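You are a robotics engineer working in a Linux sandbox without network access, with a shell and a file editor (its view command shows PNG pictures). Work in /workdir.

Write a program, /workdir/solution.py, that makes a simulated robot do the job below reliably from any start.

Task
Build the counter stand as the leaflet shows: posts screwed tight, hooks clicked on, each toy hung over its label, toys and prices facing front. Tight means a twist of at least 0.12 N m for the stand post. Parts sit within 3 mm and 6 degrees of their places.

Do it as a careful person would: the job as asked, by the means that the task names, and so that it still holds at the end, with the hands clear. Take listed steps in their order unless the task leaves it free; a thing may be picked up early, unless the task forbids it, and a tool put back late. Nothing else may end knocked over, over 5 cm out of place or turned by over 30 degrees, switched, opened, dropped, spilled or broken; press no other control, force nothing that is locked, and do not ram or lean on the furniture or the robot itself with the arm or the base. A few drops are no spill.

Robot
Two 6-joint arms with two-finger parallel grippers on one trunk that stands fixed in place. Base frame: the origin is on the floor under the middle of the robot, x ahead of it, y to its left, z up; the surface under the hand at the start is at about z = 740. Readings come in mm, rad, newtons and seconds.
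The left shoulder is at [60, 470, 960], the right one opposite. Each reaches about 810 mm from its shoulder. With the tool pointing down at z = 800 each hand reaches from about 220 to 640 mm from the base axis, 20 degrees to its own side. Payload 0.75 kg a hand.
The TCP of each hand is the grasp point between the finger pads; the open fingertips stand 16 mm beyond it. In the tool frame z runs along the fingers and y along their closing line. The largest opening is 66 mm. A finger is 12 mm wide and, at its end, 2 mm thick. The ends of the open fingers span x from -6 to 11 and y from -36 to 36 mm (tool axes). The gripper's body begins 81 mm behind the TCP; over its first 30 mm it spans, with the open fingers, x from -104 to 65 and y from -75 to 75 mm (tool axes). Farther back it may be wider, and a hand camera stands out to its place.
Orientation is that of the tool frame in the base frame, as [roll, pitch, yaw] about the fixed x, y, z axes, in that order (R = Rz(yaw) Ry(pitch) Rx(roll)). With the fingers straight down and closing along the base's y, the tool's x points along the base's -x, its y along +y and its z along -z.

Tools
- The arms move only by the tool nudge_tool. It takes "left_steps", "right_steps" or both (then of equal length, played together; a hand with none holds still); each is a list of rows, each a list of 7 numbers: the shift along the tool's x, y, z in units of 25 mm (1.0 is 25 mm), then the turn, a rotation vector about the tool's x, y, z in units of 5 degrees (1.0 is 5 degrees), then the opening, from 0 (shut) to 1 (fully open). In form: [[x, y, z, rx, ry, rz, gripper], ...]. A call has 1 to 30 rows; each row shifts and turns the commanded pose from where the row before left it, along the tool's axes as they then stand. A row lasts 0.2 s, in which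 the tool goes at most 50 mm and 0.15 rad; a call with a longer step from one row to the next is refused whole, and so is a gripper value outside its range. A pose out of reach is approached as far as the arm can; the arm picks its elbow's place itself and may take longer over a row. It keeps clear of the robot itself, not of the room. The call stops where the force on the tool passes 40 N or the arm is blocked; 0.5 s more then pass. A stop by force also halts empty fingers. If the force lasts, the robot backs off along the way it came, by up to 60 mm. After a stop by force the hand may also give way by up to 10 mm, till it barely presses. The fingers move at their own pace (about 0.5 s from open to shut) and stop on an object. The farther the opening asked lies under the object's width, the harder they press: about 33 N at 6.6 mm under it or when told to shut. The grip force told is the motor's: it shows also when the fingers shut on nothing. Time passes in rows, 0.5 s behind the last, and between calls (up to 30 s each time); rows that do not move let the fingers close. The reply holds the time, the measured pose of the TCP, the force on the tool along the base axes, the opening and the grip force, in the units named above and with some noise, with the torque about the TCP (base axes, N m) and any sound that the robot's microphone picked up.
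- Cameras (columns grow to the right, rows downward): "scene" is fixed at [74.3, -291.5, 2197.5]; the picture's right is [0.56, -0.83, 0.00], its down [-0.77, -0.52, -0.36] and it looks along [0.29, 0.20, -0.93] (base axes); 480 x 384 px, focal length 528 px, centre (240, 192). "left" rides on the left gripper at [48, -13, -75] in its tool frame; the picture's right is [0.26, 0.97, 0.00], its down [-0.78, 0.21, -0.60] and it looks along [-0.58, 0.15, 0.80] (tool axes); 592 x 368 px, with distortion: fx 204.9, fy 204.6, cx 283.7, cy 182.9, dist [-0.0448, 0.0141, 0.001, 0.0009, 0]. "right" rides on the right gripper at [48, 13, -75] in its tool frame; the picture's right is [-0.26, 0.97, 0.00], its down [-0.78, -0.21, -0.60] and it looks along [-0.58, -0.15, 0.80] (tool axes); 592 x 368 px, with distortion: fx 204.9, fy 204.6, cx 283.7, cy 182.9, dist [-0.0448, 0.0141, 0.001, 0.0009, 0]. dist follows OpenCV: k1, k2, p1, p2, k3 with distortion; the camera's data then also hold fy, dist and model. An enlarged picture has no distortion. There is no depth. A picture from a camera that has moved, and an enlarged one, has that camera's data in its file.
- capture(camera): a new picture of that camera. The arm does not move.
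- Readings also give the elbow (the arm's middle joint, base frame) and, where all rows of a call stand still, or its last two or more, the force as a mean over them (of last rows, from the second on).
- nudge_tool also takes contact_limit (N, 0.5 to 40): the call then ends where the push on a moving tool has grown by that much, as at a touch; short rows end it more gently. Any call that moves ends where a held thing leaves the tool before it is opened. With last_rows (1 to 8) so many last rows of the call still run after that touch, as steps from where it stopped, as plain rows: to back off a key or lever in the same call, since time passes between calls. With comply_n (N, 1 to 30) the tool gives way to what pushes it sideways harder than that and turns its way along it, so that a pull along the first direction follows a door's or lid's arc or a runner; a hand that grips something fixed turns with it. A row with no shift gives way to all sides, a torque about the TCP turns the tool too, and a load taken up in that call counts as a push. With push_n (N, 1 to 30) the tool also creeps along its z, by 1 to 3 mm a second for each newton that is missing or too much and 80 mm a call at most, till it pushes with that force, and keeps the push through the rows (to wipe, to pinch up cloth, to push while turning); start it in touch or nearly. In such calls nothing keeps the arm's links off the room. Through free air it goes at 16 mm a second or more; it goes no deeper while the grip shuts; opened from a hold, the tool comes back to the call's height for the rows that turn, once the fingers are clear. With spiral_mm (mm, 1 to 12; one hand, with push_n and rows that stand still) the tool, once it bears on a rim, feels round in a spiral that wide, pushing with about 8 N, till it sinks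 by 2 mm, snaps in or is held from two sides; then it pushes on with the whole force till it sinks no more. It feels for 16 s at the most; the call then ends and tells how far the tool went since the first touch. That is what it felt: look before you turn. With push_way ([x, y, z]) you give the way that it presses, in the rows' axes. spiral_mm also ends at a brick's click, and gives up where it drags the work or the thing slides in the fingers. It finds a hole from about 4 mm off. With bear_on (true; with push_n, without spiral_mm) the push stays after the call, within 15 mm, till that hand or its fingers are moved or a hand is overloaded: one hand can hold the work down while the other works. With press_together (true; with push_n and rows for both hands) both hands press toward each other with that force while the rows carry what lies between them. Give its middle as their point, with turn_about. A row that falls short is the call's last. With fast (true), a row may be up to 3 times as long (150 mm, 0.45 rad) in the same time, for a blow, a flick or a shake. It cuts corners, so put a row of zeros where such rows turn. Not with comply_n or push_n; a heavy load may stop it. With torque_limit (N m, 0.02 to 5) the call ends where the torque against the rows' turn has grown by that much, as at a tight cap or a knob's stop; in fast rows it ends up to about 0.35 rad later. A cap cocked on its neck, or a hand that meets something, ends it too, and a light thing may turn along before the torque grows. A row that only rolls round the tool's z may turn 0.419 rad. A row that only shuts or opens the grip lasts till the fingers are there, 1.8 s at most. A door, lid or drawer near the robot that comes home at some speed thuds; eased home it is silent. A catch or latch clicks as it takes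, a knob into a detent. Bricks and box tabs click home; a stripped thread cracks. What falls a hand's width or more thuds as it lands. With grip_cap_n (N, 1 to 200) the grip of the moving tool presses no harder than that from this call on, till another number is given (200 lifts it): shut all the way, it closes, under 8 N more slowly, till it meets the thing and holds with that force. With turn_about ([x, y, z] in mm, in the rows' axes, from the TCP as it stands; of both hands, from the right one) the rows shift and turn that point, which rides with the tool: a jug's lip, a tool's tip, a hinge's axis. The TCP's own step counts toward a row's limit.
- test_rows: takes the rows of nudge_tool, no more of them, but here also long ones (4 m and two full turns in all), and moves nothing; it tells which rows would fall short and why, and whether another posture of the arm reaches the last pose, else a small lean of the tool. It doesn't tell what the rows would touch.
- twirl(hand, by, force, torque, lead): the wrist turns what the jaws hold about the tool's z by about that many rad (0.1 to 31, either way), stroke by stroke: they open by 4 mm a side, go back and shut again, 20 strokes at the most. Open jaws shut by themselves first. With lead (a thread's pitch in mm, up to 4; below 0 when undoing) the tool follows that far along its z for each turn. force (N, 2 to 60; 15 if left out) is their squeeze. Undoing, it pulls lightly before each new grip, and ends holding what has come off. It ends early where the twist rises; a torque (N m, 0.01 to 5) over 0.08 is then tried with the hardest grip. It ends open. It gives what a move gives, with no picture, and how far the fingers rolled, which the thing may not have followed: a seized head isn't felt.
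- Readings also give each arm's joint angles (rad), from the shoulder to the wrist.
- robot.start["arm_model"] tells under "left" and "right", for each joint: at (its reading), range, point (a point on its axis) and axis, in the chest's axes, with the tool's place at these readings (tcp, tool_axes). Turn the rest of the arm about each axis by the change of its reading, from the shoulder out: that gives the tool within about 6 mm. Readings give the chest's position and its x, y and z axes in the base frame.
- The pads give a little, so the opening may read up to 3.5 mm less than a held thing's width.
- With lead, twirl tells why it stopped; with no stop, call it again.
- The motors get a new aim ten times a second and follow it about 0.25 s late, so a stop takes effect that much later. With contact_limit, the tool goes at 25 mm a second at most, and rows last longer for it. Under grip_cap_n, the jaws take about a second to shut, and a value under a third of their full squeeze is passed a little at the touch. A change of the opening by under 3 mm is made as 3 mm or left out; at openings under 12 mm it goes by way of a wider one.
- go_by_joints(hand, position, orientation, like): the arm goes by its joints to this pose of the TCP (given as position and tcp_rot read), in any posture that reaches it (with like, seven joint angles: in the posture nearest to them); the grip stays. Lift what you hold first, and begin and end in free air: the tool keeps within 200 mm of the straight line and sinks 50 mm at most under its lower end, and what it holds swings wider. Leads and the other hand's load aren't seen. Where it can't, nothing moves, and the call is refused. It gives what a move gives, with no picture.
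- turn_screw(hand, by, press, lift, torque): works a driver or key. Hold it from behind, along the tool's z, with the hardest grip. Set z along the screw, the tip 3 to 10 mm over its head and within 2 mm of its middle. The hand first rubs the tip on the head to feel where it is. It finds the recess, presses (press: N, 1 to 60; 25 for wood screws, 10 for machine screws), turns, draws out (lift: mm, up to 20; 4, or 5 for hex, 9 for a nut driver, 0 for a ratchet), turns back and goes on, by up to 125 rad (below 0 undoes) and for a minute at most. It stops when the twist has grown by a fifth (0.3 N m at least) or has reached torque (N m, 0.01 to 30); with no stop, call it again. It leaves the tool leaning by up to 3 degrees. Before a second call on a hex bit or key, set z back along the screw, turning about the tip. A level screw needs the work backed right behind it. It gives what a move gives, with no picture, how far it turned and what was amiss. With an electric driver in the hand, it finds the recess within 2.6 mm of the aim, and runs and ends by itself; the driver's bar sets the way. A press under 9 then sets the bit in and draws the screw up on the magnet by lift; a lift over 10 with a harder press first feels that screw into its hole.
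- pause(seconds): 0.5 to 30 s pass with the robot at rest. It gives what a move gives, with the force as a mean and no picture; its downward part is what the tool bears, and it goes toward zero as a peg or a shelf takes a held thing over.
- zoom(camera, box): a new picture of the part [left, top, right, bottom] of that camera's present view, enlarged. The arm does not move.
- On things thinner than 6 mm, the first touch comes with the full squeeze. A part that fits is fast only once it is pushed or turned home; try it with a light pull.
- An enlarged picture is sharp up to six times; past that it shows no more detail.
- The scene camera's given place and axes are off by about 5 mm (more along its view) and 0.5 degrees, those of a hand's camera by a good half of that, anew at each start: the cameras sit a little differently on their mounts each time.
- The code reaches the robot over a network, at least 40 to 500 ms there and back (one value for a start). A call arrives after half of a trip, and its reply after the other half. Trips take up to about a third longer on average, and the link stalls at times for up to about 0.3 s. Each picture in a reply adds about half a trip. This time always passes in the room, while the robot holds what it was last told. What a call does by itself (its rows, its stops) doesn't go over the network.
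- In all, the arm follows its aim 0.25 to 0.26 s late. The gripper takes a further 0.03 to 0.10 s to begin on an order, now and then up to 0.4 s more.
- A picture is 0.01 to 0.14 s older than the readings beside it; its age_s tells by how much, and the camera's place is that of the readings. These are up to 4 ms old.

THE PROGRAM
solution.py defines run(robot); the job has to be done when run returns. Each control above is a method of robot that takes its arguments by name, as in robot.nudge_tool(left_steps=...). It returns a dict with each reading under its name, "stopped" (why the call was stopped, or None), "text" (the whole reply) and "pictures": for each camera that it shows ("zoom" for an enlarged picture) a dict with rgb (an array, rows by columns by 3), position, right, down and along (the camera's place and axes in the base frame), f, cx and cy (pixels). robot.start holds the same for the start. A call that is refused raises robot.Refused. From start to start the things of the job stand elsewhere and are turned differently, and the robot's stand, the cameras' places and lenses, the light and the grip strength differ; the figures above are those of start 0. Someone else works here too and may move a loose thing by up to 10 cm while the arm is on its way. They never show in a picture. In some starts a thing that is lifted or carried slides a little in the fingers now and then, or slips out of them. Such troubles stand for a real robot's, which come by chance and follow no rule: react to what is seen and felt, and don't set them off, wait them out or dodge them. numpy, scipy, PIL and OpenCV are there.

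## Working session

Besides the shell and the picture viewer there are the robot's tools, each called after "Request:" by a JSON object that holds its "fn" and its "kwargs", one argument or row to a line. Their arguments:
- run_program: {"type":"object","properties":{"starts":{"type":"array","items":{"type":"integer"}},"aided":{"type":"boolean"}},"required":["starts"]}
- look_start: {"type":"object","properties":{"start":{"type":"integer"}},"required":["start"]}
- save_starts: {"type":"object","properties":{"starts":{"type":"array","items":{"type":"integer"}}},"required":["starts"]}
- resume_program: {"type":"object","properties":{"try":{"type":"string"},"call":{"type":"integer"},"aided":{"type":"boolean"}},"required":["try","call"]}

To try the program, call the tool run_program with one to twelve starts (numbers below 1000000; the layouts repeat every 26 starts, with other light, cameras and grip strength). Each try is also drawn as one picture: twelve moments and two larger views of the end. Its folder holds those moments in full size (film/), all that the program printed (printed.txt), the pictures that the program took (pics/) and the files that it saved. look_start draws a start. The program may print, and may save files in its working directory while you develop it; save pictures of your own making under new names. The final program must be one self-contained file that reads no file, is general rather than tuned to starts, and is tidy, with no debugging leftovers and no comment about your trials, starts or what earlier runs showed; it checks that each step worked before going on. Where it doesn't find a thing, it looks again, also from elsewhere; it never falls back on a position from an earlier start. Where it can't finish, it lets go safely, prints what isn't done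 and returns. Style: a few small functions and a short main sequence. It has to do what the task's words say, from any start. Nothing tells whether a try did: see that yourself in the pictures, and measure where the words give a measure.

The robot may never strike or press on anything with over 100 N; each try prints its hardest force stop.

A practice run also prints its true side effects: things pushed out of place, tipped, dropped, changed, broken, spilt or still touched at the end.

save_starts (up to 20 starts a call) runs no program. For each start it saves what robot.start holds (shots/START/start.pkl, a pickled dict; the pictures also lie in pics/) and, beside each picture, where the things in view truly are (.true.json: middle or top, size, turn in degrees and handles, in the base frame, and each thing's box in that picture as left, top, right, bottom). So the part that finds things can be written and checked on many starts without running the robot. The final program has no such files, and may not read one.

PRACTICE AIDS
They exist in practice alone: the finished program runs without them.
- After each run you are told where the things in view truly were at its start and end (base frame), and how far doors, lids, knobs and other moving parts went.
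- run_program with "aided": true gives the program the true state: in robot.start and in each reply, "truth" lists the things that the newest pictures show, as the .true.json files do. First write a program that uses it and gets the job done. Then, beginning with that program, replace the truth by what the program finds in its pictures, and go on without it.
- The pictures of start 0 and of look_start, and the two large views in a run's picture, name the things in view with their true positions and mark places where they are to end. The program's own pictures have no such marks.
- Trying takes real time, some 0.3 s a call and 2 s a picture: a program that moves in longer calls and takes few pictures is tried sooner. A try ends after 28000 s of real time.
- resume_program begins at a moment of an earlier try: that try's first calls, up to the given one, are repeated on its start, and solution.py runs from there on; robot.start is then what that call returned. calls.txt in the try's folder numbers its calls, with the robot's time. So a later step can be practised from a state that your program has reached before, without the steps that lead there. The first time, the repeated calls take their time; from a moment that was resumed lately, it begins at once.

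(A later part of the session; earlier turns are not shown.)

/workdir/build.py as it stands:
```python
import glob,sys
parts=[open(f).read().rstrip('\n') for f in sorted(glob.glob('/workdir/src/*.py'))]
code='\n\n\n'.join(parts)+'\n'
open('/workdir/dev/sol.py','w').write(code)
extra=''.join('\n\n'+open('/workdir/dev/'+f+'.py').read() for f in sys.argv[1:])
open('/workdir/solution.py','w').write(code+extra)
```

```bash
cd /workdir && tail -14 runs/021_start5/solution.py; tail -12 runs/024_start5/solution.py; tail -12 runs/025_start5/solution.py; ./lg 021_start5 '^\[(49|5)[0-9]+ .*(fit|STEP)' 120 | head -60
```

```text
def settle_on(w, a, b):
    b.hang_on(b.host); let_go(a); b.loosen(scatter(2, 2), pose(b.middle)); w.base.loosen(scatter((1, 1, 0), (0, 0, .3)))
    for c in (a.other.camera, a.camera): w.look(c, b.middle, b.shape.radius + 30, b.host, b)
    note('SET', b.name, b.misfit())


def run(robot):
    w = restore(robot, '/workdir/runs/019_start5/state_post2.pkl'); L, R = w.arms; upgrade(w)
    b = w.by['post'][1]; L.park()
    def tr(): note('TRUTH', [(t['centre'], t['yaw']) for t in w.call('capture', camera='scene')['truth'] if 'post' in t['name'] or 'base' in t['name']])
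    twist(R, b, 20, 60); tr()
    twist(R, b, 28, 3); tr(); b.put(w.base, b.seat, scatter(.1, .1)); checkpoint(w, 'posts')
    b = w.by['bar'][0]; b.host, b.seat = w.base, pose((0, 42, 154))
    a = set_in(pick(w, b), b, w.by['post']); settle_on(w, a, b); checkpoint(w, 'bar')
def settle_on(w, a, b):
    b.hang_on(b.host); let_go(a); b.loosen(scatter(2, 2), pose(b.middle)); w.base.loosen(scatter((1, 1, 0), (0, 0, .3)))
    for c in (a.other.camera, a.camera): w.look(c, b.middle, b.shape.radius + 30, b.host, b)
    note('SET', b.name, b.misfit())


def run(robot):
    w = restore(robot, '/workdir/runs/023_start5/state_racks.pkl'); L, R = w.arms; upgrade(w)
    bar = w.by['bar'][0]
    b = w.by['hook'][1]; b.host, b.seat = bar, pose((127.5, -11.75, 22))
    a = set_in(pick(w, b), b, [bar]); settle_on(w, a, b); checkpoint(w, 'hook')
    press(a, b, (0, 0, 3), (0, 5, 10, 15, 20, 26)); checkpoint(w, 'pressed')
    note('SET', b.name, b.misfit())


def run(robot):
    w = restore(robot, '/workdir/runs/024_start5/state_pressed.pkl'); L, R = w.arms; upgrade(w)
    b = Body(w.belief, 'cr', CARD_RACK); b.put(None, pose((397.6, 387, 740), -90 * DEG * Z), scatter(1, 1)); b.known = True; w.bodies.append(b)
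    h = w.by['hook'][1]; h.put(h.host, h.seat, scatter((1, .3, .3), (2, 1, 1)))
    b = w.by['card'][2]; b.host, b.seat = h, pose((0, -38, -14.2), 8 * DEG * X) @ pose(-47 * Z)
    a = pick(w, b); checkpoint(w, 'picked'); a = set_in(a, b, [h]); settle_on(w, a, b); checkpoint(w, 'card')
    b = w.by['holder'][0]; b.host, b.seat = h, pose((0, -81.35, 11))
    a = set_in(pick(w, b), b, [h]); settle_on(w, a, b); checkpoint(w, 'price')
    press(a, b, (0, 0, 26), (0, 4, 8, 12, 16)); checkpoint(w, 'pressed')
[491 1031s c5] fit l_bar0 ok share 0.72 sur 1.0 inno [-0.2 -0.5 1.4 3.7 0.5 -0.3] at [566.1 49.5 1021.6]
[491 1031s c5] fit l_post0 FAIL share 0.00 sur 0.0 inno [0 0 0 0 0 0.] at [566.7 221.8 861.9]
[491 1031s c5] fit l_post1 ok share 0.65 sur 1.7 inno [0.9 -0.5 0.3 0.3 0 -0.1] at [567 -122.3 861.9]
[492 1031s c5] fit r_bar0 ok share 0.62 sur 4.5 inno [1 -0.7 -0.4 0.6 -0.6 -0.2] at [566.1 49.3 1021.5]
[492 1031s c5] fit r_post0 FAIL share 0.54 sur 1.6 inno [-1.8 -0.8 0.9 0.4 -0.3 0.1] at [566.7 221.7 861.9]
[492 1031s c5] fit r_post1 FAIL share 0.00 sur 0.0 inno [0 0 0 0 0 0.] at [566.9 -122.4 862]
[493 1031s c5] fit l_bar0 ok share 0.74 sur 0.9 inno [-0.3 -0.1 -0.5 0.2 0.1 0.1] at [566.1 49.4 1021.3]
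[493 1031s c5] fit l_post0 FAIL share 0.00 sur 0.0 inno [0 0 0 0 0 0.] at [566.7 221.7 861.9]
[493 1031s c5] fit l_post1 ok share 0.65 sur 1.0 inno [0.4 -0.1 0.2 0.2 0 0] at [566.8 -122.5 862]
[494 1031s c5] fit r_bar0 ok share 0.73 sur 2.3 inno [-0.4 0.2 -0.7 0.1 0.2 0.1] at [566.2 49.6 1021.2]
[494 1031s c5] fit r_post0 FAIL share 0.00 sur 0.0 inno [0 0 0 0 0 0.] at [566.7 221.6 861.9]
[494 1031s c5] fit r_post1 FAIL share 0.00 sur 0.0 inno [0 0 0 0 0 0.] at [566.8 -122.5 862]
[495 1031s c5] fit s_bar0 ok share 0.79 sur 1.5 inno [-0.7 0.2 0.4 0.4 0 0.1] at [566.2 50.1 1021.5]
[495 1031s c5] fit s_post0 ok share 0.92 sur 0.6 inno [-0.7 -1 0.2 0.4 0 0] at [565.7 222.4 862]
[495 1031s c5] fit s_post1 FAIL share 0.00 sur 0.0 inno [0 0 0 0 0 0.] at [567 -122.3 862]
[496 1031s c5] fit l_bar0 ok share 0.79 sur 0.9 inno [0.1 0 -0.6 0 0.2 0.1] at [566.4 50.2 1021.1]
[496 1031s c5] fit l_post0 FAIL share 0.00 sur 0.0 inno [0 0 0 0 0 0.] at [565.7 222.4 862]
[496 1031s c5] fit l_post1 ok share 0.78 sur 3.7 inno [0.2 0.1 1.5 0 0 0] at [567.1 -122.3 862.1]
[497 1031s c5] fit r_bar0 ok share 0.62 sur 0.4 inno [0.2 -0.2 0.1 0 -0.1 0] at [566.6 50.1 1020]
[497 1031s c5] fit r_post0 ok share 0.57 sur 3.8 inno [-0.9 0.1 1.3 0.2 0.3 -0.1] at [565.5 222.1 862.9]
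[497 1031s c5] fit r_post1 FAIL share 0.00 sur 0.0 inno [0 0 0 0 0 -0.] at [567.1 -122.3 862.1]
[498 1031s c5] fit s_bar0 ok share 0.79 sur 4.4 inno [1.5 0.1 0.3 0.1 0.1 0] at [566.5 49.3 1020]
[498 1031s c5] fit s_post0 FAIL share 0.00 sur 0.0 inno [0 0 0 0 0 -0.] at [565.3 222 863.2]
[498 1031s c6] fit s_post1 ok share 0.95 sur 4.5 inno [0.2 -0.9 -0.2 0.4 -0.1 0] at [566.6 -122.7 862.1]
[504 1042s c6] fit l_bar0 ok share 0.75 sur 0.4 inno [-0.1 0.2 0.4 0 0 0] at [565.5 49.7 999.6]
[504 1042s c6] fit l_post0 FAIL share 0.00 sur 0.0 inno [0 0 0 0 0 0.] at [565.3 221.9 863.2]
[504 1042s c6] fit l_post1 ok share 0.70 sur 1.0 inno [-0.2 -0.1 -0.3 0.2 0.1 0] at [566.6 -122.8 862.1]
[505 1042s c6] fit r_bar0 ok share 0.74 sur 2.6 inno [-0.4 0.1 -0.6 0 0.3 0.1] at [565.6 49.3 1000.2]
[505 1042s c6] fit r_post0 FAIL share 0.00 sur 0.0 inno [0 0 0 0 0 -0.] at [565.3 221.9 863.1]
[505 1042s c6] fit r_post1 FAIL share 0.00 sur 0.0 inno [0 0 0 0 0 -0.] at [566.6 -122.8 862.1]
[506 1042s c6] fit s_bar0 ok share 0.81 sur 1.2 inno [-0.6 0 0.3 0 0 0.1] at [565.3 49.6 1000.4]
[506 1042s c6] fit s_post0 ok share 0.94 sur 0.1 inno [0.1 -0.1 -0.1 0 0 0] at [565.1 221.7 863.3]
[506 1042s c6] fit s_post1 FAIL share 0.00 sur 0.0 inno [0 0 0 0 0 0.] at [566.6 -122.8 862.1]
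[507 1042s c6] fit l_bar0 ok share 0.83 sur 0.6 inno [-0.2 0.1 -0.5 0 0 0] at [565.4 49.6 1000]
[507 1042s c6] fit l_post0 FAIL share 0.00 sur 0.0 inno [0 0 0 0 0 0.] at [565.1 221.7 863.3]
[507 1042s c6] fit l_post1 ok share 0.86 sur 1.4 inno [0.3 -0.3 0.5 0.2 0.1 0] at [566.4 -122.8 862.2]
[508 1042s c6] fit r_bar0 ok share 0.60 sur 0.4 inno [0.2 -0.2 0.1 0 -0.1 0.1] at [565.6 49.6 1000]
[508 1042s c6] fit r_post0 FAIL share 0.53 sur 0.9 inno [-0.1 -0.3 0.6 0 0.1 0] at [565.1 221.7 863.3]
[508 1042s c6] fit r_post1 FAIL share 0.00 sur 0.0 inno [0 0 0 0 0 -0.] at [566.4 -122.8 862.2]
[509 1042s c6] fit s_bar0 ok share 0.81 sur 1.5 inno [0.8 0.2 0.2 0 0 0.1] at [565.7 49.3 1000]
[509 1042s c6] fit s_post0 FAIL share 0.00 sur 0.0 inno [0 0 0 0 0 -0.] at [565 221.6 863.4]
[509 1042s c6] fit s_post1 ok share 0.96 sur 2.5 inno [0 -0.5 -0.1 0.4 0 0] at [566.3 -122.8 862.2]
[516 1054s c6] fit l_bar0 ok share 0.77 sur 0.3 inno [0 0.7 0 -0.4 -0.3 0] at [564.3 50.7 990.3]
[516 1054s c6] fit l_post0 FAIL share 0.00 sur 0.0 inno [0 0 0 0 0 0.] at [565 221.6 863.4]
[516 1054s c6] fit l_post1 ok share 0.66 sur 0.7 inno [-0.7 0.3 -0.3 0.1 0.1 0] at [566.5 -121.8 862.2]
[516 1054s c6] STEP (array([[-0.3 , -0.73, 71.98],
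[518 1057s c6] fit l_bar0 ok share 0.76 sur 0.6 inno [-0.1 -0.4 -0.1 -0.9 -0.1 0.3] at [563.7 50.2 954.4]
[518 1057s c6] fit l_post0 FAIL share 0.00 sur 0.0 inno [0 0 0 0 0 0.] at [564.9 222.5 863.4]
[518 1057s c6] fit l_post1 FAIL share 0.55 sur 0.1 inno [-0.1 0 -0.1 0.1 0 0] at [566.5 -121.8 862.2]
[518 1057s c6] STEP (array([[0.13, -2.13, 35.84],
[520 1060s c6] fit l_bar0 ok share 0.67 sur 0.6 inno [-0.2 0.1 -0.1 -1.1 -0.2 0] at [564 49.8 922.4]
[520 1060s c6] fit l_post0 FAIL share 0.00 sur 0.0 inno [0 0 0 0 0 0.] at [564.9 222.5 863.4]
[520 1060s c6] fit l_post1 ok share 0.85 sur 1.0 inno [1.1 -0.7 0.6 0 0 -0.1] at [566 -123.3 862.2]
[520 1060s c6] STEP (array([[-0.91, -1.37, 3.58],
[523 1064s c6] fit l_base0 ok share 0.88 sur 1.5 inno [0 -0.8 -0.5 -0.1 0.2 0.4] at [523.6 49.7 752.5]
[523 1064s c6] fit l_bar0 ok share 0.70 sur 2.8 inno [-1 -2.4 -3.5 0.2 0.2 0.3] at [561.5 51.3 919]
[524 1064s c7] fit r_base0 ok share 0.89 sur 1.2 inno [0.1 0.8 -0.5 -0.1 0 -0.3] at [524.1 49.5 752.5]
[524 1064s c7] fit r_bar0 ok share 0.61 sur 2.0 inno [2.2 1.6 -1.2 -0.3 0 -0.2] at [563 49.5 917.7]
```

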